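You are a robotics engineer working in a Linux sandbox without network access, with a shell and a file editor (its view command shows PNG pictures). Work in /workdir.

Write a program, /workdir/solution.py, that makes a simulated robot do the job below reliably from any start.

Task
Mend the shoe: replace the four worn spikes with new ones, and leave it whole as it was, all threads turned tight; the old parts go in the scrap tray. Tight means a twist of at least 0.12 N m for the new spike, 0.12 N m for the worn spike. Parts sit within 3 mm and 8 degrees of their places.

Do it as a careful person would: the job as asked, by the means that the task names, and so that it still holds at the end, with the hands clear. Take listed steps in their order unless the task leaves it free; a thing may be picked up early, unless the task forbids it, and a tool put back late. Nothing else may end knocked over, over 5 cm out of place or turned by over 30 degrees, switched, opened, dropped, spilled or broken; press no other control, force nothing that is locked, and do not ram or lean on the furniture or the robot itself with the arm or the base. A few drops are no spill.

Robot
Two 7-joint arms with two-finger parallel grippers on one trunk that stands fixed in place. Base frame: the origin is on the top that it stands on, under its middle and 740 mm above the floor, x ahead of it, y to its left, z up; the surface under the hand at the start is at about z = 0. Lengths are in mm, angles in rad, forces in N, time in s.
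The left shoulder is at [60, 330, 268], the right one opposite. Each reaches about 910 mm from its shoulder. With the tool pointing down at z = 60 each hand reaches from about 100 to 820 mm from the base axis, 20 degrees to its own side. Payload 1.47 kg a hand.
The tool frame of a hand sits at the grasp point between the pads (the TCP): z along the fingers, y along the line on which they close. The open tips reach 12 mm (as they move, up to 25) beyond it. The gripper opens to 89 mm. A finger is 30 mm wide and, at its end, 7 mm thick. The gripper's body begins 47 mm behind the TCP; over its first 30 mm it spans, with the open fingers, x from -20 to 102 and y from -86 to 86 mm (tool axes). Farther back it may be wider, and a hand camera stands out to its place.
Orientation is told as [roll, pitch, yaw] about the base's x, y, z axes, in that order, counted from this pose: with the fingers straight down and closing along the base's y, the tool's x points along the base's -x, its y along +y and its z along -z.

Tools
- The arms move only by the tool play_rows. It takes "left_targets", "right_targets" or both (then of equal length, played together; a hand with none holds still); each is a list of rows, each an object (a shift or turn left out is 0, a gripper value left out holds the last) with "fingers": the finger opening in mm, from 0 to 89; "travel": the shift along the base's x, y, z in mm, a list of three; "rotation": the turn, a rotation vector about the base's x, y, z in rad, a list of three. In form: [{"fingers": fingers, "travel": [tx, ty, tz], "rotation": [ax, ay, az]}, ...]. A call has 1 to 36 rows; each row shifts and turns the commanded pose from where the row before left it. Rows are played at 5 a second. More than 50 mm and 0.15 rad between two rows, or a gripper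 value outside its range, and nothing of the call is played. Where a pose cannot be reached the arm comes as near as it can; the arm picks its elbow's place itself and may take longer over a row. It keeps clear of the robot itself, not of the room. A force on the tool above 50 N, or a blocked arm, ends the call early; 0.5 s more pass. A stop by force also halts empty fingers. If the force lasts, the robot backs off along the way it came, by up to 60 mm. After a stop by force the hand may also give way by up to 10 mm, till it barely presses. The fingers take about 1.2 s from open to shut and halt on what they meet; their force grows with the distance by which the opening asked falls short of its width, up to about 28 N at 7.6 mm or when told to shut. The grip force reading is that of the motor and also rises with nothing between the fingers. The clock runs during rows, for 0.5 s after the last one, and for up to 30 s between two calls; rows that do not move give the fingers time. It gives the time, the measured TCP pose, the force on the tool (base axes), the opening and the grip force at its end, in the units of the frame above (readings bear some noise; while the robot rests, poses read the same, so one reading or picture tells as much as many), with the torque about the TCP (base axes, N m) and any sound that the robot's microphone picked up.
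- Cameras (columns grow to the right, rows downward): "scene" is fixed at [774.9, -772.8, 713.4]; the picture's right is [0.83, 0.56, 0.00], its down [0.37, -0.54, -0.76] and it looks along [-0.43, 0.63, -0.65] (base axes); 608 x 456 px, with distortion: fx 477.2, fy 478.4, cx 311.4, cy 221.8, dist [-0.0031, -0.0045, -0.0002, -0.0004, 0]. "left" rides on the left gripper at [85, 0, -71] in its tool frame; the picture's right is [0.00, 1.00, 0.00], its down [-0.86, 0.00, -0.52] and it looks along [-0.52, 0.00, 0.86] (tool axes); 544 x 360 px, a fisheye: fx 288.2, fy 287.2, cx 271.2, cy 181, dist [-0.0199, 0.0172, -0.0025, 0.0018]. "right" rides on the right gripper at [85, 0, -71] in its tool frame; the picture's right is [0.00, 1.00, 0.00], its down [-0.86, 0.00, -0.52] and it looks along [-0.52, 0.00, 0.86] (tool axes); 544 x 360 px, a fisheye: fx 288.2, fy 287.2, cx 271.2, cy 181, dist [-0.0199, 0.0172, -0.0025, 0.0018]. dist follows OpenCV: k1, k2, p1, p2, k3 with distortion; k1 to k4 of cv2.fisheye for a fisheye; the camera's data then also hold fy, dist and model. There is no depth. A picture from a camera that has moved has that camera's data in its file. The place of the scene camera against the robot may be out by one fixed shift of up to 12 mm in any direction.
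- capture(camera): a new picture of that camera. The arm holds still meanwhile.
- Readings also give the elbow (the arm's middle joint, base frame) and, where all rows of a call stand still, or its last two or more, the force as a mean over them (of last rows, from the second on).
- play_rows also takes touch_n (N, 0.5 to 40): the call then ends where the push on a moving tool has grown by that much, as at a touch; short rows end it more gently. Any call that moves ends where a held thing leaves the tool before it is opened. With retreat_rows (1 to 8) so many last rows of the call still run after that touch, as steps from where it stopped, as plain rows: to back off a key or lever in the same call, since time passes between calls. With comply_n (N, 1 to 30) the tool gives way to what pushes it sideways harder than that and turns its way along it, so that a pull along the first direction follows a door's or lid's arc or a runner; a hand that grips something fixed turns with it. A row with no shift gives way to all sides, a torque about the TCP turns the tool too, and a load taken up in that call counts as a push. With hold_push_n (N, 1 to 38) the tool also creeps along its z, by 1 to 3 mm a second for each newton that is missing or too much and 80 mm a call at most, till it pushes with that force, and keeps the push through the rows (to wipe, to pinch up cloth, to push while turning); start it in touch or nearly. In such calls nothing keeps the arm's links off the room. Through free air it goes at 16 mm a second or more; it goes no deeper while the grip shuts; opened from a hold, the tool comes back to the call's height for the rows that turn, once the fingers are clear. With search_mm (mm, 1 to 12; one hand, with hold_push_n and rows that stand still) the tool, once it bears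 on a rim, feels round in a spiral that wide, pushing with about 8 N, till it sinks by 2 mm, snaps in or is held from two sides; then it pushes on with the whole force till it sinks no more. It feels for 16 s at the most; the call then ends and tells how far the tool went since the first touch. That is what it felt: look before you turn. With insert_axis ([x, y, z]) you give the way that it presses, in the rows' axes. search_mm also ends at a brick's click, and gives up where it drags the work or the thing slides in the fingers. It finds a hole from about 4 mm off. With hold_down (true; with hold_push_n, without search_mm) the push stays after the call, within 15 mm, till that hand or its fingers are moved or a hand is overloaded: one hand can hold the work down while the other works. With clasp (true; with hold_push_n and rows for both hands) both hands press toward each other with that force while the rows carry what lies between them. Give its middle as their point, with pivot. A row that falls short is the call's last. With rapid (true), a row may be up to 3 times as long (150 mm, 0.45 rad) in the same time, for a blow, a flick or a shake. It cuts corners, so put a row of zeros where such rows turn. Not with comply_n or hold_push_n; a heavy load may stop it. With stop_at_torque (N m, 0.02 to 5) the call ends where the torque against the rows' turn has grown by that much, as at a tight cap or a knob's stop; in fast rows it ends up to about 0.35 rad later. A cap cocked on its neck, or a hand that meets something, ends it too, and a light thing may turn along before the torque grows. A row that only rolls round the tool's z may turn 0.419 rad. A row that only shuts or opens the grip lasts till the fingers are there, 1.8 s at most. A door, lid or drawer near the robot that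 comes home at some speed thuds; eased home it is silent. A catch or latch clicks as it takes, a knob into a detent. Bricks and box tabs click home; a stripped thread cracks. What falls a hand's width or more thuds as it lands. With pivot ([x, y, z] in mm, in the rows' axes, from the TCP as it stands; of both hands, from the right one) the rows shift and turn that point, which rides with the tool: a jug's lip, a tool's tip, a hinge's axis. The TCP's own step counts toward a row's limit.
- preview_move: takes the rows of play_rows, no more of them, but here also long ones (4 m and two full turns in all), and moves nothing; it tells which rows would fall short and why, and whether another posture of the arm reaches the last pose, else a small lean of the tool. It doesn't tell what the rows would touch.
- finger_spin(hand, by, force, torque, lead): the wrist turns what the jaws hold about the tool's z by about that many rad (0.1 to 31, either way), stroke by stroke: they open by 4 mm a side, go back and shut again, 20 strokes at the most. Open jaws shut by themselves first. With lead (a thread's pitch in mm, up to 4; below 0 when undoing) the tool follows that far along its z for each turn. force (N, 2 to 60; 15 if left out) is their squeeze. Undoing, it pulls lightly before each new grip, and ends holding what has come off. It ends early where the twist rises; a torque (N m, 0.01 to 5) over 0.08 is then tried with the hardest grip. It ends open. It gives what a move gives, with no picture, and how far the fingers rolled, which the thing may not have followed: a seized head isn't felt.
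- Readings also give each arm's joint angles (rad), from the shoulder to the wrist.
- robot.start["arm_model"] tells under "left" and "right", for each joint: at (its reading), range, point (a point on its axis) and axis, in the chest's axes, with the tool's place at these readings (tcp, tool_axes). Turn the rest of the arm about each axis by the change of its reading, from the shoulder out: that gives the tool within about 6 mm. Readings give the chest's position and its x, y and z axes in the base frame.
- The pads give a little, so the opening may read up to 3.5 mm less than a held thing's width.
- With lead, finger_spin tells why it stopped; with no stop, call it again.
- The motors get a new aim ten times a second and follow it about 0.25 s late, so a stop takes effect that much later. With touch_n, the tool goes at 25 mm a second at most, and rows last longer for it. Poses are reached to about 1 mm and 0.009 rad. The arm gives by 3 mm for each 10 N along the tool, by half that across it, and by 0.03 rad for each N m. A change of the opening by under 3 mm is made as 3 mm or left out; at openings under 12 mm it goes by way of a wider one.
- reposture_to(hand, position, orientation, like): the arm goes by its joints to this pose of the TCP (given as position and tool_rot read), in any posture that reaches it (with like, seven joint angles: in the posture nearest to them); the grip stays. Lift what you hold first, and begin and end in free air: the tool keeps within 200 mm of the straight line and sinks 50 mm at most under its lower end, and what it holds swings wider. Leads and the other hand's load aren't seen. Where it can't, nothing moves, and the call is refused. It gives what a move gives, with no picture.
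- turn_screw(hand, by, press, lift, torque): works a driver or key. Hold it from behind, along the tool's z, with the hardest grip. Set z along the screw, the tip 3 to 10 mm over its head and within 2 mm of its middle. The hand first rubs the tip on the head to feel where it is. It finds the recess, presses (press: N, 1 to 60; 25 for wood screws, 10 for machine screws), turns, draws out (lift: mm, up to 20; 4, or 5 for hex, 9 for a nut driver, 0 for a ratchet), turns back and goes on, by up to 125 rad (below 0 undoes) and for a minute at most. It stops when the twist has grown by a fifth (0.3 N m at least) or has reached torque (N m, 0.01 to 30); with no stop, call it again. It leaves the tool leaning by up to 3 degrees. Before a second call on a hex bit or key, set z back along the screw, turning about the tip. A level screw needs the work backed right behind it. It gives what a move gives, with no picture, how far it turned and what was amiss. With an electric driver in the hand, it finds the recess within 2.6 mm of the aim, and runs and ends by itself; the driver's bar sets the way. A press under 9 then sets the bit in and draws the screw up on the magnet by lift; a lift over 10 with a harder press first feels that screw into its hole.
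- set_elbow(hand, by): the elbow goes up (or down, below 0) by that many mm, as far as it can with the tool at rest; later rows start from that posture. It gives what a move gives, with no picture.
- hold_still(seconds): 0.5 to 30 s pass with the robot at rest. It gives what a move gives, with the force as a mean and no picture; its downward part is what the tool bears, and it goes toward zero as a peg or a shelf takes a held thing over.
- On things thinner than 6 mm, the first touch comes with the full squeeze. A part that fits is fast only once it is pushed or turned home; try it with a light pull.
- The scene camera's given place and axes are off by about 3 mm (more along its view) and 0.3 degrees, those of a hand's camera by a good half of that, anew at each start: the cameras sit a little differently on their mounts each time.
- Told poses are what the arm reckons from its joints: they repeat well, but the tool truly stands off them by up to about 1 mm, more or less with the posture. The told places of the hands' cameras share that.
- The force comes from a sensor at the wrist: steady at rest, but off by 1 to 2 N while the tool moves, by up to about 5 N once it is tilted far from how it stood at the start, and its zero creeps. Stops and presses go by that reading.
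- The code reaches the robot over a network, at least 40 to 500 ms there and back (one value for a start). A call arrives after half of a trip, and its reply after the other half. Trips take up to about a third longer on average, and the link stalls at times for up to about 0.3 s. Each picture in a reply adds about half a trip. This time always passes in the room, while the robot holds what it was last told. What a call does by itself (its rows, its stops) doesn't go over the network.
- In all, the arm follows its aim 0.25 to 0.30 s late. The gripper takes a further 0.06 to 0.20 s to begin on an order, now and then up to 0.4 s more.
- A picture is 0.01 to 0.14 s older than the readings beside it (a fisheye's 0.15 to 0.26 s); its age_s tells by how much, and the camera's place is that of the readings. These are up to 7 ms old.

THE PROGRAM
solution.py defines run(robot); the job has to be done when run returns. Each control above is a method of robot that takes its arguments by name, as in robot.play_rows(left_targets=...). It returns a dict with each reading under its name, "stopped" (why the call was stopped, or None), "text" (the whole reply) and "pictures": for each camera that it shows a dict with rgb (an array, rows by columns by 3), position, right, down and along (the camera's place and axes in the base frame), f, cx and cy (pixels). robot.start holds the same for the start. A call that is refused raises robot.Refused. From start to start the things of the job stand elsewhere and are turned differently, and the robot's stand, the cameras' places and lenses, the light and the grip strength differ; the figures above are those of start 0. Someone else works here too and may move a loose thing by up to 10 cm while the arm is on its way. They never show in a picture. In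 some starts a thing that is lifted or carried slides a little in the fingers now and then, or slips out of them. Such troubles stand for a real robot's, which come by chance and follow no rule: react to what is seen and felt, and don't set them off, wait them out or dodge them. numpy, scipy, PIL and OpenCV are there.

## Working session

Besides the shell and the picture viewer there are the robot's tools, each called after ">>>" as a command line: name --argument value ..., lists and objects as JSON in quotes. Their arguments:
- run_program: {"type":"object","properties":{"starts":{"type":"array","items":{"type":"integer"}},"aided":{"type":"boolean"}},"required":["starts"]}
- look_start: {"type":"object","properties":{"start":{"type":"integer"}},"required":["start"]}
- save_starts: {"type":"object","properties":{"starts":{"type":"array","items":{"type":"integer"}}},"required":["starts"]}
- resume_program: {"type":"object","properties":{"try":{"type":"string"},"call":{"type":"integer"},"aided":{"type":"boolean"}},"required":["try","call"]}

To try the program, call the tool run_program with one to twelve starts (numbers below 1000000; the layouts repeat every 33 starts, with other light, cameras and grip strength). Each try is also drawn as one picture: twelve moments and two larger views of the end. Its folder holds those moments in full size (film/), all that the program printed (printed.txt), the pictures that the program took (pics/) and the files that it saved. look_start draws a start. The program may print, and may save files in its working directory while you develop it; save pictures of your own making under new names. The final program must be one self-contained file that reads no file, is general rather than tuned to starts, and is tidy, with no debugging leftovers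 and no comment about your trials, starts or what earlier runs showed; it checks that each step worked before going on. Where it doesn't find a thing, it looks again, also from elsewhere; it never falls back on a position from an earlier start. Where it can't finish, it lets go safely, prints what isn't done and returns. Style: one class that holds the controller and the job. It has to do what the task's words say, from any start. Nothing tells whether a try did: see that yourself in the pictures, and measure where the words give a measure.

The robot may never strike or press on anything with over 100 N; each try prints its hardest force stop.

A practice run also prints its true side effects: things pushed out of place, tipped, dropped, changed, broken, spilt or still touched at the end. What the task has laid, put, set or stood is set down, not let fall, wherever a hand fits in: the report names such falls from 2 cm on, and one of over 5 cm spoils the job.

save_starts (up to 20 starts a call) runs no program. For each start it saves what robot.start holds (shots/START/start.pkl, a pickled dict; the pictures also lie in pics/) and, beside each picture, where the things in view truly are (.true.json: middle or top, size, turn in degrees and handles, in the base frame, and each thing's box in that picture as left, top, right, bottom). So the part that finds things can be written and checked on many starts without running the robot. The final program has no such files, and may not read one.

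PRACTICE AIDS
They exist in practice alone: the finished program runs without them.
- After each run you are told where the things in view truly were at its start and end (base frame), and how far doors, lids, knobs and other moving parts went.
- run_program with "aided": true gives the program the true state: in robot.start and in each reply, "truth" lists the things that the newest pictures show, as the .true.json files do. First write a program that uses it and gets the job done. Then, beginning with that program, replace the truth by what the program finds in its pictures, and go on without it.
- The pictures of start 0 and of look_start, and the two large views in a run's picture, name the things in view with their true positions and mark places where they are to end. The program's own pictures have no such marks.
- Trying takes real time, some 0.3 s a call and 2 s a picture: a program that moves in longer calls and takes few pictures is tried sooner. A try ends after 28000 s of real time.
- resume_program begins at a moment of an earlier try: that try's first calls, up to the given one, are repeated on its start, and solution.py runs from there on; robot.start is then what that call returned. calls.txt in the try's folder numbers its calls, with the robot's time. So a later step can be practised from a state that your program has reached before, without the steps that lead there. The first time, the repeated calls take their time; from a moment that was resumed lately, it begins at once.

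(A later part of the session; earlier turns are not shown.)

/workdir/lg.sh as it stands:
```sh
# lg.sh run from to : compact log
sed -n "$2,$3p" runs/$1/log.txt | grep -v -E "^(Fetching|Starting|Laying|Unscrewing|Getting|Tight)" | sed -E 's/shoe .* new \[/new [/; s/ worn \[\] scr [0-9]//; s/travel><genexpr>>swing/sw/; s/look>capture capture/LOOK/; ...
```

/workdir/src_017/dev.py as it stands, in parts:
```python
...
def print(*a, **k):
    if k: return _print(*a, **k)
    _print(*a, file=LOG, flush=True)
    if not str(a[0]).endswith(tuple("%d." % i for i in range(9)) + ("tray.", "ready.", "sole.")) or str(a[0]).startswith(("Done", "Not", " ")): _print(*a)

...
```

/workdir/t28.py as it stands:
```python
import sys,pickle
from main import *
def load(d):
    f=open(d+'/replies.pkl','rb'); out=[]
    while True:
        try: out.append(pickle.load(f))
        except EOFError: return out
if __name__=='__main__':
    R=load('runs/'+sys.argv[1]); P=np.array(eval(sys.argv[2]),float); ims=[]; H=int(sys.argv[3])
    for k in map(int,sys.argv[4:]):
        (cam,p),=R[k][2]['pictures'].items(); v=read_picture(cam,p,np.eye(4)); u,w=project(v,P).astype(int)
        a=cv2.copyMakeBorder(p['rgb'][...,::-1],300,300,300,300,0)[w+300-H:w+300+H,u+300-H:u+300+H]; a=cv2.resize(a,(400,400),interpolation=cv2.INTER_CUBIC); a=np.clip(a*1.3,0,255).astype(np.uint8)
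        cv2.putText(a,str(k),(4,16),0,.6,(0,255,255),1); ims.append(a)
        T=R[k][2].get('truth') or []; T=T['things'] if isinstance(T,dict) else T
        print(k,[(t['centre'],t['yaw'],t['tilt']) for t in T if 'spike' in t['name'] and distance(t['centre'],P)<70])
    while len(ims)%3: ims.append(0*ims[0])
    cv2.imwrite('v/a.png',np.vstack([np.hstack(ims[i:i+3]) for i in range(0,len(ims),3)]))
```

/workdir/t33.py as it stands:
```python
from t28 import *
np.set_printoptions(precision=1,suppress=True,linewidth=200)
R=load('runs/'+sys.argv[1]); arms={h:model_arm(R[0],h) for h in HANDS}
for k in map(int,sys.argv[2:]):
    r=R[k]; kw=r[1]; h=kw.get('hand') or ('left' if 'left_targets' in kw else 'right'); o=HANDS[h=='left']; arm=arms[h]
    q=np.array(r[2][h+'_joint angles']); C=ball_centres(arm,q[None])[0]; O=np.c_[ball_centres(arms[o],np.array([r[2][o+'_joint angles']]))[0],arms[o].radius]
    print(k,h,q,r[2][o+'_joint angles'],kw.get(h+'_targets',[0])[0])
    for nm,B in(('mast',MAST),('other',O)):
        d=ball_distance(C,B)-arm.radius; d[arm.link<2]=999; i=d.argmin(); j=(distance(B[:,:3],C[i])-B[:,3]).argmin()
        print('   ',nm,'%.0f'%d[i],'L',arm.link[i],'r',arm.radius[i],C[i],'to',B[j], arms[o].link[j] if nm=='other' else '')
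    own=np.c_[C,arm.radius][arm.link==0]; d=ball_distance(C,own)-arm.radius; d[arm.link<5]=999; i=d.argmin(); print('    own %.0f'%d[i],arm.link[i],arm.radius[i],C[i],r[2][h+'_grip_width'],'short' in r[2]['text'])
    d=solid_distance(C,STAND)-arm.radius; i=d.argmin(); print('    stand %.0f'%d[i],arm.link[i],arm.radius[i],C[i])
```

>>> run_program --starts '[35,36,37,38,39,41,42,43,44,45,47,48]' --aided true

```text
start 35: the program ran to its end; ended at 659 s after 359 calls; force stops 0; side effects: none; picture: runs/018_start35/film.png
truly, at the start (base frame, mm): new spike middle [437.0, -463.0, 7.0], turned 53.0 degrees; new spike middle [507.0, -503.0, 7.0], turned 155.0 degrees; new spike middle [344.0, -179.0, 141.0], turned -45.0 degrees; new spike middle [342.0, -255.0, 141.0], turned -45.0 degrees; new spike middle [265.0, -281.0, 7.0], turned 68.0 degrees; new spike middle [416.0, -322.0, 141.0], turned -45.0 degrees; new spike middle [452.0, -286.0, 141.0], turned -45.0 degrees; new spike middle [390.0, -380.0, 7.0], turned -148.0 degrees; worn spike middle [290.0, -168.0, 140.0], turned -45.0 degrees; worn spike middle [303.0, -221.0, 140.0], turned -45.0 degrees; worn spike middle [382.0, -215.0, 140.0], turned -45.0 degrees; worn spike middle [470.0, -339.0, 140.0], turned -45.0 degrees; scrap top [203.0, -122.0, 4.0], turned 45.0 degrees; scrap tray middle [203.0, -122.0, 15.0], turned 45.0 degrees; spike block middle [562.0, -435.0, 8.0], turned -45.0 degrees
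truly, at the end (base frame, mm): new spike middle [303.0, -221.0, 141.0], turned 108.0 degrees; new spike middle [290.0, -168.0, 141.0], turned -108.0 degrees; new spike middle [344.0, -179.0, 141.0], turned -45.0 degrees; new spike middle [342.0, -255.0, 141.0], turned -45.0 degrees; new spike middle [470.0, -339.0, 141.0], turned 32.0 degrees; new spike middle [416.0, -322.0, 141.0], turned -45.0 degrees; new spike middle [452.0, -286.0, 141.0], turned -45.0 degrees; new spike middle [382.0, -215.0, 141.0], turned -94.0 degrees; worn spike middle [164.0, -137.0, 10.0], turned -58.0 degrees; worn spike middle [251.0, -119.0, 11.0], turned -46.0 degrees; worn spike middle [204.0, -148.0, 10.0], turned -150.0 degrees; worn spike middle [204.0, -99.0, 10.0], turned -60.0 degrees; scrap top [203.0, -122.0, 4.0], turned 45.0 degrees
Checking the work.
Done: 4 spikes replaced and tight, the worn ones are in the tray.
sim time 658.7 calls 359 cpu 35

start 36: the program ran to its end; ended at 617 s after 320 calls; force stops 0; side effects: none; picture: runs/018_start36/film.png
truly, at the start (base frame, mm): new spike middle [560.0, -299.0, 7.0], turned -9.0 degrees; new spike middle [636.0, -365.0, 7.0], turned -109.0 degrees; new spike middle [309.0, -144.0, 141.0], turned -45.0 degrees; new spike middle [307.0, -219.0, 141.0], turned -45.0 degrees; new spike middle [570.0, -506.0, 7.0], turned -42.0 degrees; new spike middle [381.0, -286.0, 141.0], turned -45.0 degrees; new spike middle [417.0, -250.0, 141.0], turned -45.0 degrees; new spike middle [508.0, -499.0, 7.0], turned -41.0 degrees; worn spike middle [255.0, -133.0, 140.0], turned -45.0 degrees; worn spike middle [267.0, -185.0, 140.0], turned -45.0 degrees; worn spike middle [346.0, -180.0, 140.0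], turned -45.0 degrees; worn spike middle [435.0, -303.0, 140.0], turned -45.0 degrees; scrap top [180.0, -85.0, 4.0], turned -32.0 degrees; spike block middle [527.0, -400.0, 8.0], turned -45.0 degrees
truly, at the end (base frame, mm): new spike middle [435.0, -303.0, 141.0], turned 43.0 degrees; new spike middle [346.0, -180.0, 141.0], turned -41.0 degrees; new spike middle [309.0, -144.0, 141.0], turned -45.0 degrees; new spike middle [307.0, -219.0, 141.0], turned -45.0 degrees; new spike middle [267.0, -185.0, 141.0], turned 26.0 degrees; new spike middle [381.0, -286.0, 141.0], turned -45.0 degrees; new spike middle [417.0, -250.0, 141.0], turned -45.0 degrees; new spike middle [255.0, -133.0, 141.0], turned 130.0 degrees; worn spike middle [133.0, -90.0, 10.0], turned -135.0 degrees; worn spike middle [188.0, -108.0, 10.0], turned -90.0 degrees; worn spike middle [223.0, -89.0, 10.0], turned -105.0 degrees; worn spike middle [165.0, -73.0, 10.0], turned -134.0 degrees; scrap top [180.0, -84.0, 4.0], turned -32.0 degrees
Checking the work.
Done: 4 spikes replaced and tight, the worn ones are in the tray.
sim time 616.9 calls 320 cpu 30

start 37: the program ran to its end; ended at 733 s after 361 calls; force stops 0; side effects: none; picture: runs/018_start37/film.png
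truly, at the start (base frame, mm): new spike middle [455.0, -233.0, 7.0], turned 47.0 degrees; new spike middle [317.0, -366.0, 7.0], turned -12.0 degrees; new spike middle [238.0, -144.0, 141.0], turned -45.0 degrees; new spike middle [236.0, -219.0, 141.0], turned -45.0 degrees; new spike middle [349.0, -458.0, 7.0], turned -100.0 degrees; new spike middle [310.0, -286.0, 141.0], turned -45.0 degrees; new spike middle [346.0, -250.0, 141.0], turned -45.0 degrees; new spike middle [545.0, -473.0, 7.0], turned -151.0 degrees; worn spike middle [184.0, -133.0, 140.0], turned -45.0 degrees; worn spike middle [197.0, -185.0, 140.0], turned -45.0 degrees; worn spike middle [276.0, -180.0, 140.0], turned -45.0 degrees; worn spike middle [364.0, -303.0, 140.0], turned -45.0 degrees; scrap top [112.0, -109.0, 4.0], turned 44.0 degrees; spike block middle [456.0, -400.0, 8.0], turned -45.0 degrees; scrap tray middle [112.0, -109.0, 15.0], turned 44.0 degrees
truly, at the end (base frame, mm): new spike middle [276.0, -180.0, 141.0], turned 53.0 degrees; new spike middle [364.0, -303.0, 141.0], turned -39.0 degrees; new spike middle [238.0, -144.0, 141.0], turned -45.0 degrees; new spike middle [236.0, -219.0, 141.0], turned -45.0 degrees; new spike middle [197.0, -185.0, 141.0], turned -62.0 degrees; new spike middle [310.0, -286.0, 141.0], turned -45.0 degrees; new spike middle [346.0, -250.0, 141.0], turned -45.0 degrees; new spike middle [184.0, -133.0, 141.0], turned -52.0 degrees; worn spike middle [112.0, -110.0, 10.0], turned 1.0 degrees; worn spike middle [110.0, -156.0, 10.0], turned -45.0 degrees; worn spike middle [74.0, -125.0, 10.0], turned 45.0 degrees; worn spike middle [123.0, -70.0, 10.0], turned -75.0 degrees; scrap top [112.0, -109.0, 4.0], turned 44.0 degrees
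  That failed: the fingers didn't close on a spike's rim.
Checking the work.
Done: 4 spikes replaced and tight, the worn ones are in the tray.
sim time 732.7 calls 361 cpu 38

start 38: the program ran to its end; ended at 709 s after 319 calls; force stops 0; side effects: none; picture: runs/018_start38/film.png
truly, at the start (base frame, mm): new spike middle [121.0, -199.0, 7.0], turned 150.0 degrees; new spike middle [191.0, -287.0, 7.0], turned 136.0 degrees; new spike middle [363.0, -316.0, 141.0], turned 135.0 degrees; new spike middle [365.0, -240.0, 141.0], turned 135.0 degrees; new spike middle [389.0, -154.0, 7.0], turned 123.0 degrees; new spike middle [291.0, -173.0, 141.0], turned 135.0 degrees; new spike middle [255.0, -209.0, 141.0], turned 135.0 degrees; new spike middle [262.0, -18.0, 7.0], turned -158.0 degrees; worn spike middle [417.0, -327.0, 140.0], turned 135.0 degrees; worn spike middle [405.0, -274.0, 140.0], turned 135.0 degrees; worn spike middle [325.0, -280.0, 140.0], turned 135.0 degrees; worn spike middle [237.0, -156.0, 140.0], turned 135.0 degrees; scrap top [498.0, -377.0, 4.0], turned -4.0 degrees; scrap tray middle [498.0, -377.0, 15.0], turned -4.0 degrees; spike block middle [145.0, -60.0, 8.0], turned 135.0 degrees
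truly, at the end (base frame, mm): new spike middle [417.0, -327.0, 141.0], turned -149.0 degrees; new spike middle [325.0, -280.0, 141.0], turned 164.0 degrees; new spike middle [363.0, -316.0, 141.0], turned 135.0 degrees; new spike middle [365.0, -240.0, 141.0], turned 135.0 degrees; new spike middle [237.0, -156.0, 141.0], turned 160.0 degrees; new spike middle [291.0, -173.0, 141.0], turned 135.0 degrees; new spike middle [255.0, -209.0, 141.0], turned 135.0 degrees; new spike middle [262.0, -18.0, 7.0], turned -158.0 degrees; worn spike middle [462.0, -355.0, 10.0], turned 1.0 degrees; worn spike middle [405.0, -274.0, 140.0], turned 135.0 degrees; worn spike middle [536.0, -360.0, 10.0], turned 149.0 degrees; worn spike middle [496.0, -394.0, 10.0], turned 0.0 degrees; scrap top [498.0, -377.0, 4.0], turned -4.0 degrees
  That failed: stopped (left hand): the arm was blocked; the commanded pose is now the measured one.
  That failed: stopped (right hand): the arm was blocked (arm near the robot's body); the commanded pose is now the measured one.
  That failed: stopped (right hand): the arm was blocked (arm near the robot's body); the commanded pose is now the measured one.
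  That failed: stopped (right hand): the arm was blocked (arm near the robot's body); the commanded pose is now the measured one.
  That failed: stopped (right hand): the arm was blocked (arm near the robot's body); the commanded pose is now the measured one.
  That failed: stopped (right hand): the arm was blocked (arm near the robot's body); the commanded pose is now the measured one.
  That failed: stopped (right hand): the arm was blocked (arm near the robot's body); the commanded pose is now the measured one.
Checking the work.
Not done: socket 6 is worn.
sim time 708.5 calls 319 cpu 59

start 39: the program ran to its end; ended at 809 s after 376 calls; force stops 0; side effects: none; picture: runs/018_start39/film.png
truly, at the start (base frame, mm): new spike middle [100.0, 54.0, 7.0], turned 169.0 degrees; new spike middle [305.0, -117.0, 7.0], turned -15.0 degrees; new spike middle [363.0, -316.0, 141.0], turned 135.0 degrees; new spike middle [365.0, -240.0, 141.0], turned 135.0 degrees; new spike middle [417.0, -202.0, 7.0], turned 46.0 degrees; new spike middle [291.0, -173.0, 141.0], turned 135.0 degrees; new spike middle [255.0, -209.0, 141.0], turned 135.0 degrees; new spike middle [286.0, -55.0, 7.0], turned 102.0 degrees; worn spike middle [417.0, -327.0, 140.0], turned 135.0 degrees; worn spike middle [405.0, -274.0, 140.0], turned 135.0 degrees; worn spike middle [325.0, -280.0, 140.0], turned 135.0 degrees; worn spike middle [237.0, -156.0, 140.0], turned 135.0 degrees; scrap top [471.0, -404.0, 4.0], turned -31.0 degrees; scrap tray middle [471.0, -404.0, 15.0], turned -31.0 degrees; toe guards carton middle [325.0, -848.0, 28.0], turned 133.0 degrees; spike block middle [145.0, -60.0, 8.0], turned 135.0 degrees
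truly, at the end (base frame, mm): new spike middle [417.0, -327.0, 141.0], turned 131.0 degrees; new spike middle [325.0, -280.0, 141.0], turned -68.0 degrees; new spike middle [363.0, -316.0, 141.0], turned 135.0 degrees; new spike middle [365.0, -240.0, 141.0], turned 135.0 degrees; new spike middle [237.0, -156.0, 141.0], turned 101.0 degrees; new spike middle [291.0, -173.0, 141.0], turned 135.0 degrees; new spike middle [255.0, -209.0, 141.0], turned 135.0 degrees; new spike middle [405.0, -274.0, 141.0], turned 82.0 degrees; worn spike middle [511.0, -445.0, 10.0], turned -14.0 degrees; worn spike middle [446.0, -370.0, 10.0], turned 1.0 degrees; worn spike middle [439.0, -422.0, 10.0], turned -15.0 degrees; worn spike middle [485.0, -412.0, 10.0], turned -75.0 degrees; scrap top [471.0, -404.0, 4.0], turned -31.0 degrees
  That failed: the fingers didn't close on a spike's rim.
Checking the work.
Done: 4 spikes replaced and tight, the worn ones are in the tray.
sim time 809.0 calls 376 cpu 45

start 41: the program ran to its end; ended at 740 s after 365 calls; force stops 0; side effects: none; picture: runs/018_start41/film.png
truly, at the start (base frame, mm): new spike middle [351.0, -76.0, 7.0], turned 118.0 degrees; new spike middle [380.0, -368.0, 7.0], turned 16.0 degrees; new spike middle [274.0, -108.0, 141.0], turned -45.0 degrees; new spike middle [271.0, -184.0, 141.0], turned -45.0 degrees; new spike middle [571.0, -139.0, 7.0], turned -136.0 degrees; new spike middle [346.0, -251.0, 141.0], turned -45.0 degrees; new spike middle [382.0, -215.0, 141.0], turned -45.0 degrees; new spike middle [263.0, -238.0, 7.0], turned -165.0 degrees; worn spike middle [219.0, -98.0, 140.0], turned -45.0 degrees; worn spike middle [232.0, -150.0, 140.0], turned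 -45.0 degrees; worn spike middle [311.0, -144.0, 140.0], turned -45.0 degrees; worn spike middle [399.0, -268.0, 140.0], turned -45.0 degrees; scrap top [172.0, -47.0, 4.0], turned 17.0 degrees; scrap tray middle [172.0, -47.0, 15.0], turned 17.0 degrees; spike block middle [524.0, -220.0, 8.0], turned -76.0 degrees
truly, at the end (base frame, mm): new spike middle [311.0, -144.0, 141.0], turned 125.0 degrees; new spike middle [232.0, -150.0, 141.0], turned 24.0 degrees; new spike middle [274.0, -108.0, 141.0], turned -45.0 degrees; new spike middle [271.0, -184.0, 141.0], turned -45.0 degrees; new spike middle [219.0, -98.0, 141.0], turned -142.0 degrees; new spike middle [346.0, -251.0, 141.0], turned -45.0 degrees; new spike middle [382.0, -215.0, 141.0], turned -45.0 degrees; new spike middle [399.0, -268.0, 141.0], turned 172.0 degrees; worn spike middle [145.0, -22.0, 11.0], turned 138.0 degrees; worn spike middle [179.0, -80.0, 10.0], turned -114.0 degrees; worn spike middle [185.0, -28.0, 10.0], turned -150.0 degrees; worn spike middle [133.0, -61.0, 10.0], turned -1.0 degrees; scrap top [172.0, -47.0, 4.0], turned 17.0 degrees
  That failed: the fingers didn't close on a spike's rim.
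Checking the work.
Done: 4 spikes replaced and tight, the worn ones are in the tray.
sim time 739.6 calls 365 cpu 38

start 42: the program ran to its end; ended at 597 s after 317 calls; force stops 0; side effects: none; picture: runs/018_start42/film.png
truly, at the start (base frame, mm): new spike middle [588.0, -336.0, 7.0], turned -159.0 degrees; new spike middle [592.0, -527.0, 7.0], turned 19.0 degrees; new spike middle [344.0, -179.0, 141.0], turned -45.0 degrees; new spike middle [342.0, -255.0, 141.0], turned -45.0 degrees; new spike middle [484.0, -504.0, 7.0], turned 92.0 degrees; new spike middle [416.0, -322.0, 141.0], turned -45.0 degrees; new spike middle [452.0, -286.0, 141.0], turned -45.0 degrees; new spike middle [620.0, -366.0, 7.0], turned 52.0 degrees; worn spike middle [290.0, -168.0, 140.0], turned -45.0 degrees; worn spike middle [303.0, -221.0, 140.0], turned -45.0 degrees; worn spike middle [382.0, -215.0, 140.0], turned -45.0 degrees; worn spike middle [470.0, -339.0, 140.0], turned -45.0 degrees; scrap top [278.0, -128.0, 4.0], turned 75.0 degrees; scrap tray middle [278.0, -128.0, 15.0], turned 75.0 degrees
truly, at the end (base frame, mm): new spike middle [470.0, -339.0, 141.0], turned -136.0 degrees; new spike middle [290.0, -168.0, 141.0], turned 133.0 degrees; new spike middle [344.0, -179.0, 141.0], turned -45.0 degrees; new spike middle [342.0, -255.0, 141.0], turned -45.0 degrees; new spike middle [303.0, -221.0, 141.0], turned 131.0 degrees; new spike middle [416.0, -322.0, 141.0], turned -45.0 degrees; new spike middle [452.0, -286.0, 141.0], turned -45.0 degrees; new spike middle [382.0, -215.0, 141.0], turned 106.0 degrees; worn spike middle [268.0, -104.0, 11.0], turned -78.0 degrees; worn spike middle [301.0, -115.0, 11.0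], turned -107.0 degrees; worn spike middle [270.0, -133.0, 10.0], turned -15.0 degrees; worn spike middle [294.0, -90.0, 10.0], turned -121.0 degrees; scrap top [279.0, -126.0, 4.0], turned 75.0 degrees
Checking the work.
Done: 4 spikes replaced and tight, the worn ones are in the tray.
sim time 597.4 calls 317 cpu 31

start 43: the program ran to its end; ended at 776 s after 393 calls; force stops 1, the hardest at 50 N; side effects: none; picture: runs/018_start43/film.png
truly, at the start (base frame, mm): new spike middle [451.0, -185.0, 7.0], turned -76.0 degrees; new spike middle [410.0, -133.0, 7.0], turned -132.0 degrees; new spike middle [274.0, -108.0, 141.0], turned -45.0 degrees; new spike middle [271.0, -184.0, 141.0], turned -45.0 degrees; new spike middle [301.0, -301.0, 7.0], turned -167.0 degrees; new spike middle [346.0, -251.0, 141.0], turned -45.0 degrees; new spike middle [382.0, -215.0, 141.0], turned -45.0 degrees; new spike middle [626.0, -365.0, 7.0], turned -63.0 degrees; worn spike middle [219.0, -98.0, 140.0], turned -45.0 degrees; worn spike middle [232.0, -150.0, 140.0], turned -45.0 degrees; worn spike middle [311.0, -144.0, 140.0], turned -45.0 degrees; worn spike middle [399.0, -268.0, 140.0], turned -45.0 degrees; scrap top [176.0, -30.0, 4.0], turned 142.0 degrees; scrap tray middle [176.0, -30.0, 15.0], turned 142.0 degrees
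truly, at the end (base frame, mm): new spike middle [311.0, -144.0, 141.0], turned -85.0 degrees; new spike middle [399.0, -268.0, 141.0], turned -138.0 degrees; new spike middle [274.0, -108.0, 141.0], turned -45.0 degrees; new spike middle [271.0, -184.0, 141.0], turned -45.0 degrees; new spike middle [232.0, -150.0, 141.0], turned -99.0 degrees; new spike middle [346.0, -251.0, 141.0], turned -45.0 degrees; new spike middle [382.0, -215.0, 141.0], turned -45.0 degrees; new spike middle [219.0, -98.0, 141.0], turned -79.0 degrees; worn spike middle [169.0, 18.0, 10.0], turned 105.0 degrees; worn spike middle [222.0, -39.0, 10.0], turned -73.0 degrees; worn spike middle [162.0, -19.0, 10.0], turned -31.0 degrees; scrap top [177.0, -31.0, 4.0], turned 142.0 degrees
  That failed: the spike isn't where it was seen.
  That failed: the fingers didn't close on a spike's rim.
Checking the work.
Done: 4 spikes replaced and tight, the worn ones are in the tray.
sim time 775.9 calls 393 cpu 46

start 44: the program ran to its end; ended at 773 s after 388 calls; force stops 0; side effects: none; picture: runs/018_start44/film.png
truly, at the start (base frame, mm): new spike middle [437.0, -441.0, 7.0], turned 170.0 degrees; new spike middle [616.0, -384.0, 7.0], turned 137.0 degrees; new spike middle [274.0, -108.0, 141.0], turned -45.0 degrees; new spike middle [271.0, -184.0, 141.0], turned -45.0 degrees; new spike middle [484.0, -487.0, 7.0], turned -127.0 degrees; new spike middle [346.0, -251.0, 141.0], turned -45.0 degrees; new spike middle [382.0, -215.0, 141.0], turned -45.0 degrees; new spike middle [303.0, -371.0, 7.0], turned 132.0 degrees; worn spike middle [219.0, -98.0, 140.0], turned -45.0 degrees; worn spike middle [232.0, -150.0, 140.0], turned -45.0 degrees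; worn spike middle [311.0, -144.0, 140.0], turned -45.0 degrees; worn spike middle [399.0, -268.0, 140.0], turned -45.0 degrees; scrap top [175.0, -71.0, 4.0], turned -65.0 degrees; spike block middle [369.0, -407.0, 8.0], turned -43.0 degrees
truly, at the end (base frame, mm): new spike middle [232.0, -150.0, 141.0], turned -118.0 degrees; new spike middle [219.0, -98.0, 141.0], turned -141.0 degrees; new spike middle [274.0, -108.0, 141.0], turned -45.0 degrees; new spike middle [271.0, -184.0, 141.0], turned -45.0 degrees; new spike middle [311.0, -144.0, 141.0], turned 30.0 degrees; new spike middle [346.0, -251.0, 141.0], turned -45.0 degrees; new spike middle [382.0, -215.0, 141.0], turned -45.0 degrees; new spike middle [399.0, -268.0, 141.0], turned -130.0 degrees; worn spike middle [171.0, -58.0, 10.0], turned -121.0 degrees; worn spike middle [165.0, -92.0, 10.0], turned 178.0 degrees; worn spike middle [178.0, -22.0, 11.0], turned -54.0 degrees; scrap top [175.0, -71.0, 4.0], turned -65.0 degrees
Checking the work.
Done: 4 spikes replaced and tight, the worn ones are in the tray.
sim time 772.6 calls 388 cpu 50

start 45: the program ran to its end; ended at 658 s after 346 calls; force stops 0; side effects: none; picture: runs/018_start45/film.png
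truly, at the start (base frame, mm): new spike middle [356.0, -403.0, 7.0], turned -13.0 degrees; new spike middle [662.0, -369.0, 7.0], turned 114.0 degrees; new spike middle [344.0, -179.0, 141.0], turned -45.0 degrees; new spike middle [342.0, -255.0, 141.0], turned -45.0 degrees; new spike middle [560.0, -321.0, 7.0], turned -18.0 degrees; new spike middle [416.0, -322.0, 141.0], turned -45.0 degrees; new spike middle [452.0, -286.0, 141.0], turned -45.0 degrees; new spike middle [517.0, -244.0, 7.0], turned -65.0 degrees; worn spike middle [290.0, -168.0, 140.0], turned -45.0 degrees; worn spike middle [303.0, -221.0, 140.0], turned -45.0 degrees; worn spike middle [382.0, -215.0, 140.0], turned -45.0 degrees; worn spike middle [470.0, -339.0, 140.0], turned -45.0 degrees; scrap top [246.0, -106.0, 4.0], turned 175.0 degrees; scrap tray middle [246.0, -106.0, 15.0], turned 175.0 degrees
truly, at the end (base frame, mm): new spike middle [470.0, -339.0, 141.0], turned 50.0 degrees; new spike middle [290.0, -168.0, 141.0], turned -148.0 degrees; new spike middle [344.0, -179.0, 141.0], turned -45.0 degrees; new spike middle [342.0, -255.0, 141.0], turned -45.0 degrees; new spike middle [303.0, -221.0, 141.0], turned 6.0 degrees; new spike middle [416.0, -322.0, 141.0], turned -45.0 degrees; new spike middle [452.0, -286.0, 141.0], turned -45.0 degrees; new spike middle [382.0, -215.0, 141.0], turned 3.0 degrees; worn spike middle [245.0, -123.0, 10.0], turned 28.0 degrees; worn spike middle [203.0, -137.0, 10.0], turned -15.0 degrees; worn spike middle [283.0, -94.0, 10.0], turned 29.0 degrees; worn spike middle [229.0, -87.0, 10.0], turned 15.0 degrees; scrap top [246.0, -106.0, 4.0], turned 175.0 degrees
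Checking the work.
Done: 4 spikes replaced and tight, the worn ones are in the tray.
sim time 657.6 calls 346 cpu 30

start 47: the program ran to its end; ended at 795 s after 373 calls; force stops 0; side effects: none; picture: runs/018_start47/film.png
truly, at the start (base frame, mm): new spike middle [510.0, -561.0, 7.0], turned -5.0 degrees; new spike middle [595.0, -453.0, 7.0], turned 48.0 degrees; new spike middle [274.0, -179.0, 141.0], turned -45.0 degrees; new spike middle [271.0, -255.0, 141.0], turned -45.0 degrees; new spike middle [286.0, -371.0, 7.0], turned 10.0 degrees; new spike middle [346.0, -322.0, 141.0], turned -45.0 degrees; new spike middle [382.0, -286.0, 141.0], turned -45.0 degrees; new spike middle [373.0, -153.0, 7.0], turned -65.0 degrees; worn spike middle [219.0, -168.0, 140.0], turned -45.0 degrees; worn spike middle [232.0, -221.0, 140.0], turned -45.0 degrees; worn spike middle [311.0, -215.0, 140.0], turned -45.0 degrees; worn spike middle [399.0, -339.0, 140.0], turned -45.0 degrees; scrap top [152.0, -142.0, 4.0], turned -173.0 degrees; spike block middle [491.0, -435.0, 8.0], turned -45.0 degrees
truly, at the end (base frame, mm): new spike middle [232.0, -221.0, 141.0], turned 137.0 degrees; new spike middle [311.0, -215.0, 141.0], turned 74.0 degrees; new spike middle [274.0, -179.0, 141.0], turned -45.0 degrees; new spike middle [271.0, -255.0, 141.0], turned -45.0 degrees; new spike middle [219.0, -168.0, 141.0], turned 52.0 degrees; new spike middle [346.0, -322.0, 141.0], turned -45.0 degrees; new spike middle [382.0, -286.0, 141.0], turned -45.0 degrees; new spike middle [399.0, -339.0, 141.0], turned -83.0 degrees; worn spike middle [117.0, -163.0, 10.0], turned -135.0 degrees; worn spike middle [156.0, -162.0, 10.0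], turned -75.0 degrees; worn spike middle [186.0, -125.0, 10.0], turned 53.0 degrees; worn spike middle [132.0, -127.0, 10.0], turned -150.0 degrees; scrap top [152.0, -142.0, 4.0], turned -173.0 degrees
  That failed: the arm fell short.
  That failed: the arm fell short.
Checking the work.
Done: 4 spikes replaced and tight, the worn ones are in the tray.
sim time 795.2 calls 373 cpu 43

start 48: the program ran to its end; ended at 846 s after 437 calls; force stops 0; side effects: none; picture: runs/018_start48/film.png
truly, at the start (base frame, mm): new spike middle [185.0, -172.0, 7.0], turned -51.0 degrees; new spike middle [235.0, -223.0, 7.0], turned 152.0 degrees; new spike middle [274.0, -108.0, 141.0], turned -45.0 degrees; new spike middle [271.0, -184.0, 141.0], turned -45.0 degrees; new spike middle [503.0, -295.0, 7.0], turned 75.0 degrees; new spike middle [346.0, -251.0, 141.0], turned -45.0 degrees; new spike middle [382.0, -215.0, 141.0], turned -45.0 degrees; new spike middle [413.0, -187.0, 7.0], turned -157.0 degrees; worn spike middle [219.0, -98.0, 140.0], turned -45.0 degrees; worn spike middle [232.0, -150.0, 140.0], turned -45.0 degrees; worn spike middle [311.0, -144.0, 140.0], turned -45.0 degrees; worn spike middle [399.0, -268.0, 140.0], turned -45.0 degrees; scrap top [187.0, -21.0, 4.0], turned 45.0 degrees; spike block middle [462.0, -357.0, 8.0], turned -11.0 degrees; scrap tray middle [187.0, -21.0, 15.0], turned 45.0 degrees
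truly, at the end (base frame, mm): new spike middle [399.0, -268.0, 141.0], turned 17.0 degrees; new spike middle [311.0, -144.0, 141.0], turned 173.0 degrees; new spike middle [274.0, -108.0, 141.0], turned -45.0 degrees; new spike middle [271.0, -184.0, 141.0], turned -45.0 degrees; new spike middle [219.0, -98.0, 141.0], turned 145.0 degrees; new spike middle [346.0, -251.0, 141.0], turned -45.0 degrees; new spike middle [382.0, -215.0, 141.0], turned -45.0 degrees; new spike middle [232.0, -150.0, 141.0], turned -112.0 degrees; worn spike middle [237.0, -20.0, 10.0], turned -45.0 degrees; worn spike middle [186.0, -24.0, 10.0], turned -75.0 degrees; worn spike middle [219.0, 16.0, 10.0], turned -90.0 degrees
  That failed: something is in the way of the spike.
  That failed: something is in the way of the spike.
  That failed: the spike isn't where it was seen.
Checking the work.
Done: 4 spikes replaced and tight, the worn ones are in the tray.
sim time 846.1 calls 437 cpu 51
```

```bash
cd /workdir; grep -n -E "That failed|^==" runs/018_start38/log.txt | cut -c1-130 | tail -32; n=$(grep -n "That failed" runs/018_start38/log.txt | head -1 | cut -d: -f1); sh lg.sh 018_start38 $((n-14)) $((n+50)) 260
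```

```text
118:== unscrewing the worn spike in socket 5
150:== laying worn spike 2 in the tray
163:== fetching a new spike for socket 5
187:== starting a new spike in socket 5
224:== unscrewing the worn spike in socket 6
229:  That failed: stopped (left hand): the arm was blocked; the commanded pose is now the measured one.
235:== FAILED
236:== unscrewing the worn spike in socket 6
241:  That failed: stopped (right hand): the arm was blocked (arm near the robot's body); the commanded pose is now the measured o
247:== FAILED
248:== unscrewing the worn spike in socket 6
251:  That failed: stopped (right hand): the arm was blocked (arm near the robot's body); the commanded pose is now the measured o
257:== FAILED
258:== unscrewing the worn spike in socket 6
261:  That failed: stopped (right hand): the arm was blocked (arm near the robot's body); the commanded pose is now the measured o
267:== FAILED
268:== unscrewing the worn spike in socket 8
271:  That failed: stopped (right hand): the arm was blocked (arm near the robot's body); the commanded pose is now the measured o
277:== FAILED
278:== unscrewing the worn spike in socket 8
281:  That failed: stopped (right hand): the arm was blocked (arm near the robot's body); the commanded pose is now the measured o
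287:== FAILED
288:== unscrewing the worn spike in socket 8
291:  That failed: stopped (right hand): the arm was blocked (arm near the robot's body); the commanded pose is now the measured o
297:== FAILED
298:== unscrewing the worn spike in socket 8
326:== laying worn spike 3 in the tray
339:== fetching a new spike for socket 8
359:== starting a new spike in socket 8
368:== fetching a new spike for socket 8
386:== starting a new spike in socket 8
424:== checking the work
169 grip_at>roll_back>twist l 7x{'rotation': [0, 0, 0.26], 'travel': [0, 0, 0.12]}  t 414.3 p [324.8, -279.7, 164.6] F [-0.8, 0.2, 0.2] w 35.9  
170 tighten>grip_at>move l 1x{'travel': [0.5, -0.13, 1.7]} {'touch_n': 10.0} t 415.5 p [326.1, -280.2, 167.4] F [-0.4, 0.2, 0.3] w 35.9  
171 tighten>grip_at>move l 1x{'travel': [-0.8, 0.37, -1.1]}  t 416.6 p [324.7, -279.5, 166.1] F [-0.1, 0.2, 0] w 35.9  
172 tighten>grip_at>shut l 1x{'fingers': 0}  t 418.3 p [324.6, -280.2, 166.4] F [0.1, -2.3, 0.1] w 24.8  
173 insert>tighten>twist l 31x{'rotation': [0, 0, -0.03], 'travel': [0, 0, -0.01]} {'stop_at_torque': 0.19} t 422.5 p [324.6, -280.1, 166.3] F [-0.2, 0.1, 0.5] w 24.8  ['STOP 7 the torque grew by the amount asked
174 insert>tighten>release l 1x{'fingers': 36.0}  t 424.0 p [324.6, -280.1, 166.2] F [-0.2, 0, 0.2] w 36.3  
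175 tighten>leave_socket>move l 2x{'travel': [0, 0, 6]} {'touch_n': 10.0} t 425.4 p [324.6, -279.9, 178.3] F [-0.3, 0.2, -0.1] w 36.3  
176 leave_socket>roll_back>twist l 1x{'rotation': [0, 0, 0.17], 'travel': [0, 0, 0.08]}  t 426.7 p [325.1, -279.7, 178.6] F [-0.1, 0, 0.2] w 36.3  
177 tighten>leave_socket>withdraw l 3x{'travel': [-0.01, -0.01, 6.67]} {'touch_n': 10.0} t 428.4 p [324.5, -280.2, 199.2] F [-0.3, 0.1, 0.4] w 36.3  
== unscrewing the worn spike in socket 6
178 sw l   t 431.9 p [655.3, 304.2, 312.8] F [0, 0.1, -0.1] w 36.3 q [-0.449, 0.424, 0.541, 1.332, 0.019, 1.377, 1.297] 
179 sw r   t 435.5 p [-92.3, -256.4, 608.9] F [-0.3, 0.6, 0.3] w 35.5 q [1.461, -0.26, 0.801, 0.902, 0.058, 2.772, 2.002] 
180 sw r   t 437.1 p [-39.1, -170.7, 576.2] F [0.2, 3.5, -2.1] w 35.5 q [1.194, -0.351, 0.504, 1.185, 0.155, 2.58, 1.834] ['the right wrist leant on something, up to 52 N', 'stops so far: 1', 'stopped (left hand): the arm was blocked
  That failed: stopped (left hand): the arm was blocked
181 back_off>release r 1x{'fingers': 36.0}  t 438.2 p [-46.1, -177.4, 579.7] F [-0.1, 0.5, 0.1] w 35.5  ['stops so far: 1']
182 back_off>LOOK scene
   new [[116, -201, 7], [262, -19, 7]]
183 back_off>LOOK right
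   new [[121, -198, 7], [262, -19, 7]]
== FAILED
== unscrewing the worn spike in socket 6
184 sw reposture_to REFUSED it found no way there; nothing moved
185 sw reposture_to REFUSED it found no way there; nothing moved
186 sw r   t 442.4 p [-46.1, -177.5, 579.7] F [0, 0.5, 0] w 35.5 q [1.204, -0.351, 0.539, 1.162, 0.14, 2.595, 1.841] ['stops so far: 2', "stopped (right hand): the arm was blocked (arm near the robot's body)
  That failed: stopped (right hand): the arm was blocked (arm near the robot's body)
187 back_off>release r 1x{'fingers': 36.0}  t 443.5 p [-46.1, -177.5, 579.7] F [0.2, 0.5, 0.1] w 35.5  ['stops so far: 2']
188 back_off>LOOK scene
   new [[116, -201, 7], [262, -19, 7]]
189 back_off>LOOK right
   new [[121, -198, 7], [262, -19, 7]]
== FAILED
== unscrewing the worn spike in socket 6
190 sw r   t 446.9 p [-46.1, -177.5, 579.7] F [0, 0.6, 0.2] w 35.5 q [1.204, -0.351, 0.539, 1.162, 0.14, 2.595, 1.841] ['stops so far: 3', "stopped (right hand): the arm was blocked (arm near the robot's body)
  That failed: stopped (right hand): the arm was blocked (arm near the robot's body)
191 back_off>release r 1x{'fingers': 36.0}  t 448.0 p [-46.1, -177.5, 579.7] F [-0.1, 0.5, 0.2] w 35.5  ['stops so far: 3']
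192 back_off>LOOK scene
   new [[116, -201, 7], [262, -19, 7]]
193 back_off>LOOK right
   new [[121, -198, 7], [262, -19, 7]]
== FAILED
== unscrewing the worn spike in socket 6
194 sw r   t 451.4 p [-46.1, -177.5, 579.7] F [-0.4, 0.5, 0.4] w 35.5 q [1.203, -0.351, 0.539, 1.162, 0.14, 2.595, 1.841] ['stops so far: 4', "stopped (right hand): the arm was blocked (arm near the robot's body)
  That failed: stopped (right hand): the arm was blocked (arm near the robot's body)
195 back_off>release r 1x{'fingers': 36.0}  t 452.5 p [-46.1, -177.5, 579.6] F [-0.2, 0.7, 0.3] w 35.5  ['stops so far: 4']
196 back_off>LOOK scene
   new [[116, -201, 7], [262, -19, 7]]
197 back_off>LOOK right
   new [[121, -198, 7], [262, -19, 7]]
== FAILED
== unscrewing the worn spike in socket 8
198 sw r   t 455.8 p [-46.1, -177.5, 579.6] F [-0.3, 0.5, 0.3] w 35.5 q [1.203, -0.351, 0.539, 1.162, 0.14, 2.595, 1.841] ['stops so far: 5', "stopped (right hand): the arm was blocked (arm near the robot's body)
  That failed: stopped (right hand): the arm was blocked (arm near the robot's body)
199 back_off>release r 1x{'fingers': 36.0}  t 456.9 p [-46.1, -177.5, 579.6] F [-0.3, 0.4, 0.2] w 35.5  ['stops so far: 5']
200 back_off>LOOK scene
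   new [[116, -201, 7], [262, -19, 7]]
201 back_off>LOOK right
   new [[121, -198, 7], [262, -19, 7]]
== FAILED
== unscrewing the worn spike in socket 8
```

```bash
cd /workdir && python t33.py 018_start38 179 180 181; grep -E "^(179|180|18[4-6]) " runs/018_start38/log.txt | cut -c1-600; python - <<'E'
from t28 import *
R=load('runs/018_start38'); print(R[180][1]); print(R[180][2]['text'][-900:])
ims=[cv2.resize(R[k][2]['pictures'][c]['rgb'][...,::-1],(800,560)) for k,c in((182,'scene'),(183,'right'))]
ims+=[cv2.resize(cv2.imread('runs/018_start38/film/'+f),(800,560)) for f in sorted(__import__('os').listdir('runs/018_start38/film'))[7:9]]
print(sorted(__import__('os').listdir('runs/018_start38/film')))
cv2.imwrite('v/a.png',np.vstack([np.hstack(ims[:2]),np.hstack(ims[2:])]))
E
```

```text
179 right [ 1.5 -0.3  0.8  0.9  0.1  2.8  2. ] [-0.447, 0.424, 0.539, 1.332, 0.017, 1.377, 1.295] 0
    mast 146 L 6 r 46.0 [-178.4 -212.5  847.5] to [-171.7    0.   858.    21. ] 
    other 490 L 2 r 52.0 [ -14.5 -321.9  267.9] to [ 92.4 262.3 267.9  52. ] 2
    own 419 7 3.5 [-100.7 -243.5  581.4] 35.5 False
    stand 68 1 52.0 [  70.  -331.2  267.9]
180 right [ 1.2 -0.4  0.5  1.2  0.2  2.6  1.8] [-0.447, 0.424, 0.539, 1.332, 0.017, 1.379, 1.295] 0
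    mast 65 L 6 r 46.0 [-66.8 -92.7 819.9] to [-156.8    0.   792.    21. ] 
    other 418 L 7 r 11.0 [ -38.7 -101.4  600.6] to [131.3 281.  363.6  52. ] 2
    own 394 7 3.5 [ -27.3 -198.1  564.7] 35.5 False
    stand 68 1 52.0 [  69.4 -333.8  267.9]
181 right [ 1.2 -0.4  0.5  1.2  0.1  2.6  1.8] [-0.447, 0.424, 0.539, 1.332, 0.017, 1.379, 1.295] {'fingers': 36.0}
    mast 63 L 6 r 46.0 [ -82.3 -102.3  822.8] to [-161.8    0.   814.    21. ] 
    other 429 L 7 r 11.0 [ -48.5 -108.4  604.2] to [131.3 281.  363.6  52. ] 2
    own 397 7 3.5 [ -33.4 -204.5  567.9] 35.5 False
    stand 68 1 52.0 [  69.4 -333.7  267.9]
179 travel><genexpr>>swing r   t 435.5 p [-92.3, -256.4, 608.9] r [0.265, 0.281, -2.845] F [-0.3, 0.6, 0.3] Tz -0.04 w 35.5 q [1.461, -0.26, 0.801, 0.902, 0.058, 2.772, 2.002] 
180 travel><genexpr>>swing r   t 437.1 p [-39.1, -170.7, 576.2] r [0.3, 0.129, 3.091] F [0.2, 3.5, -2.1] Tz -0.04 w 35.5 q [1.194, -0.351, 0.504, 1.185, 0.155, 2.58, 1.834] ['the right wrist leant on something, up to 52 N', 'stops so far: 1', 'stopped (left hand): the arm was blocked; the commanded pose is now the measured one']
184 travel><genexpr>>swing reposture_to REFUSED it found no way there; nothing moved
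185 travel><genexpr>>swing reposture_to REFUSED it found no way there; nothing moved
186 travel><genexpr>>swing r   t 442.4 p [-46.1, -177.5, 579.7] r [0.292, 0.154, 3.117] F [0.0, 0.5, 0.0] Tz -0.01 w 35.5 q [1.204, -0.351, 0.539, 1.162, 0.14, 2.595, 1.841] ['stops so far: 2', "stopped (right hand): the arm was blocked (arm near the robot's body); the commanded pose is now the measured one"]
{'hand': 'right', 'position': [67.96970354257496, -140.59585917422453, 541.1795422714815], 'orientation': [0.2671608381160939, -0.11914581307120997, 2.7747262567639295], 'like': [0.8929607877442672, -0.4716675816070489, 0.20920690259598773, 1.4793792923511317, 0.25411898786463993, 2.3926182258471713, 1.580837849280027]}
time: 437.1
left_position: [655.6, 303.9, 312.6]
left_tool_rot: [0.122, -0.206, -1.903]
left_force: [0.2, -1.0, 0.4]
left_torque: [0.15, 0.04, -0.02]
left_grip_width: 36.3
left_grasp_force: 0.1
left_joint angles: [-0.447, 0.424, 0.539, 1.332, 0.017, 1.379, 1.295]
left_elbow: [218.0, 375.9, 516.1]
right_position: [-39.1, -170.7, 576.2]
right_tool_rot: [0.3, 0.129, 3.091]
right_force: [0.2, 3.5, -2.1]
right_torque: [-0.37, -0.02, -0.04]
right_grip_width: 35.5
right_grasp_force: 0.1
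right_joint angles: [1.194, -0.351, 0.504, 1.185, 0.155, 2.58, 1.834]
right_elbow: [16.0, -374.0, 558.9]
the right wrist leant on something, up to 52 N
chest position: [0.3, 0.0, 267.9]
chest axes: [[1.0, 0.0002, -0.0001], [-0.0002, 1.0, -0.0003], [0.0001, 0.0003, 1.0]]
stops so far: 1
stopped (left hand): the arm was blocked; the commanded pose is now the measured one
['00_0s.png', '01_55s.png', '02_82s.png', '03_122s.png', '04_176s.png', '05_222s.png', '06_309s.png', '07_394s.png', '08_453s.png', '09_549s.png', '10_610s.png', '11_709s.png']
```

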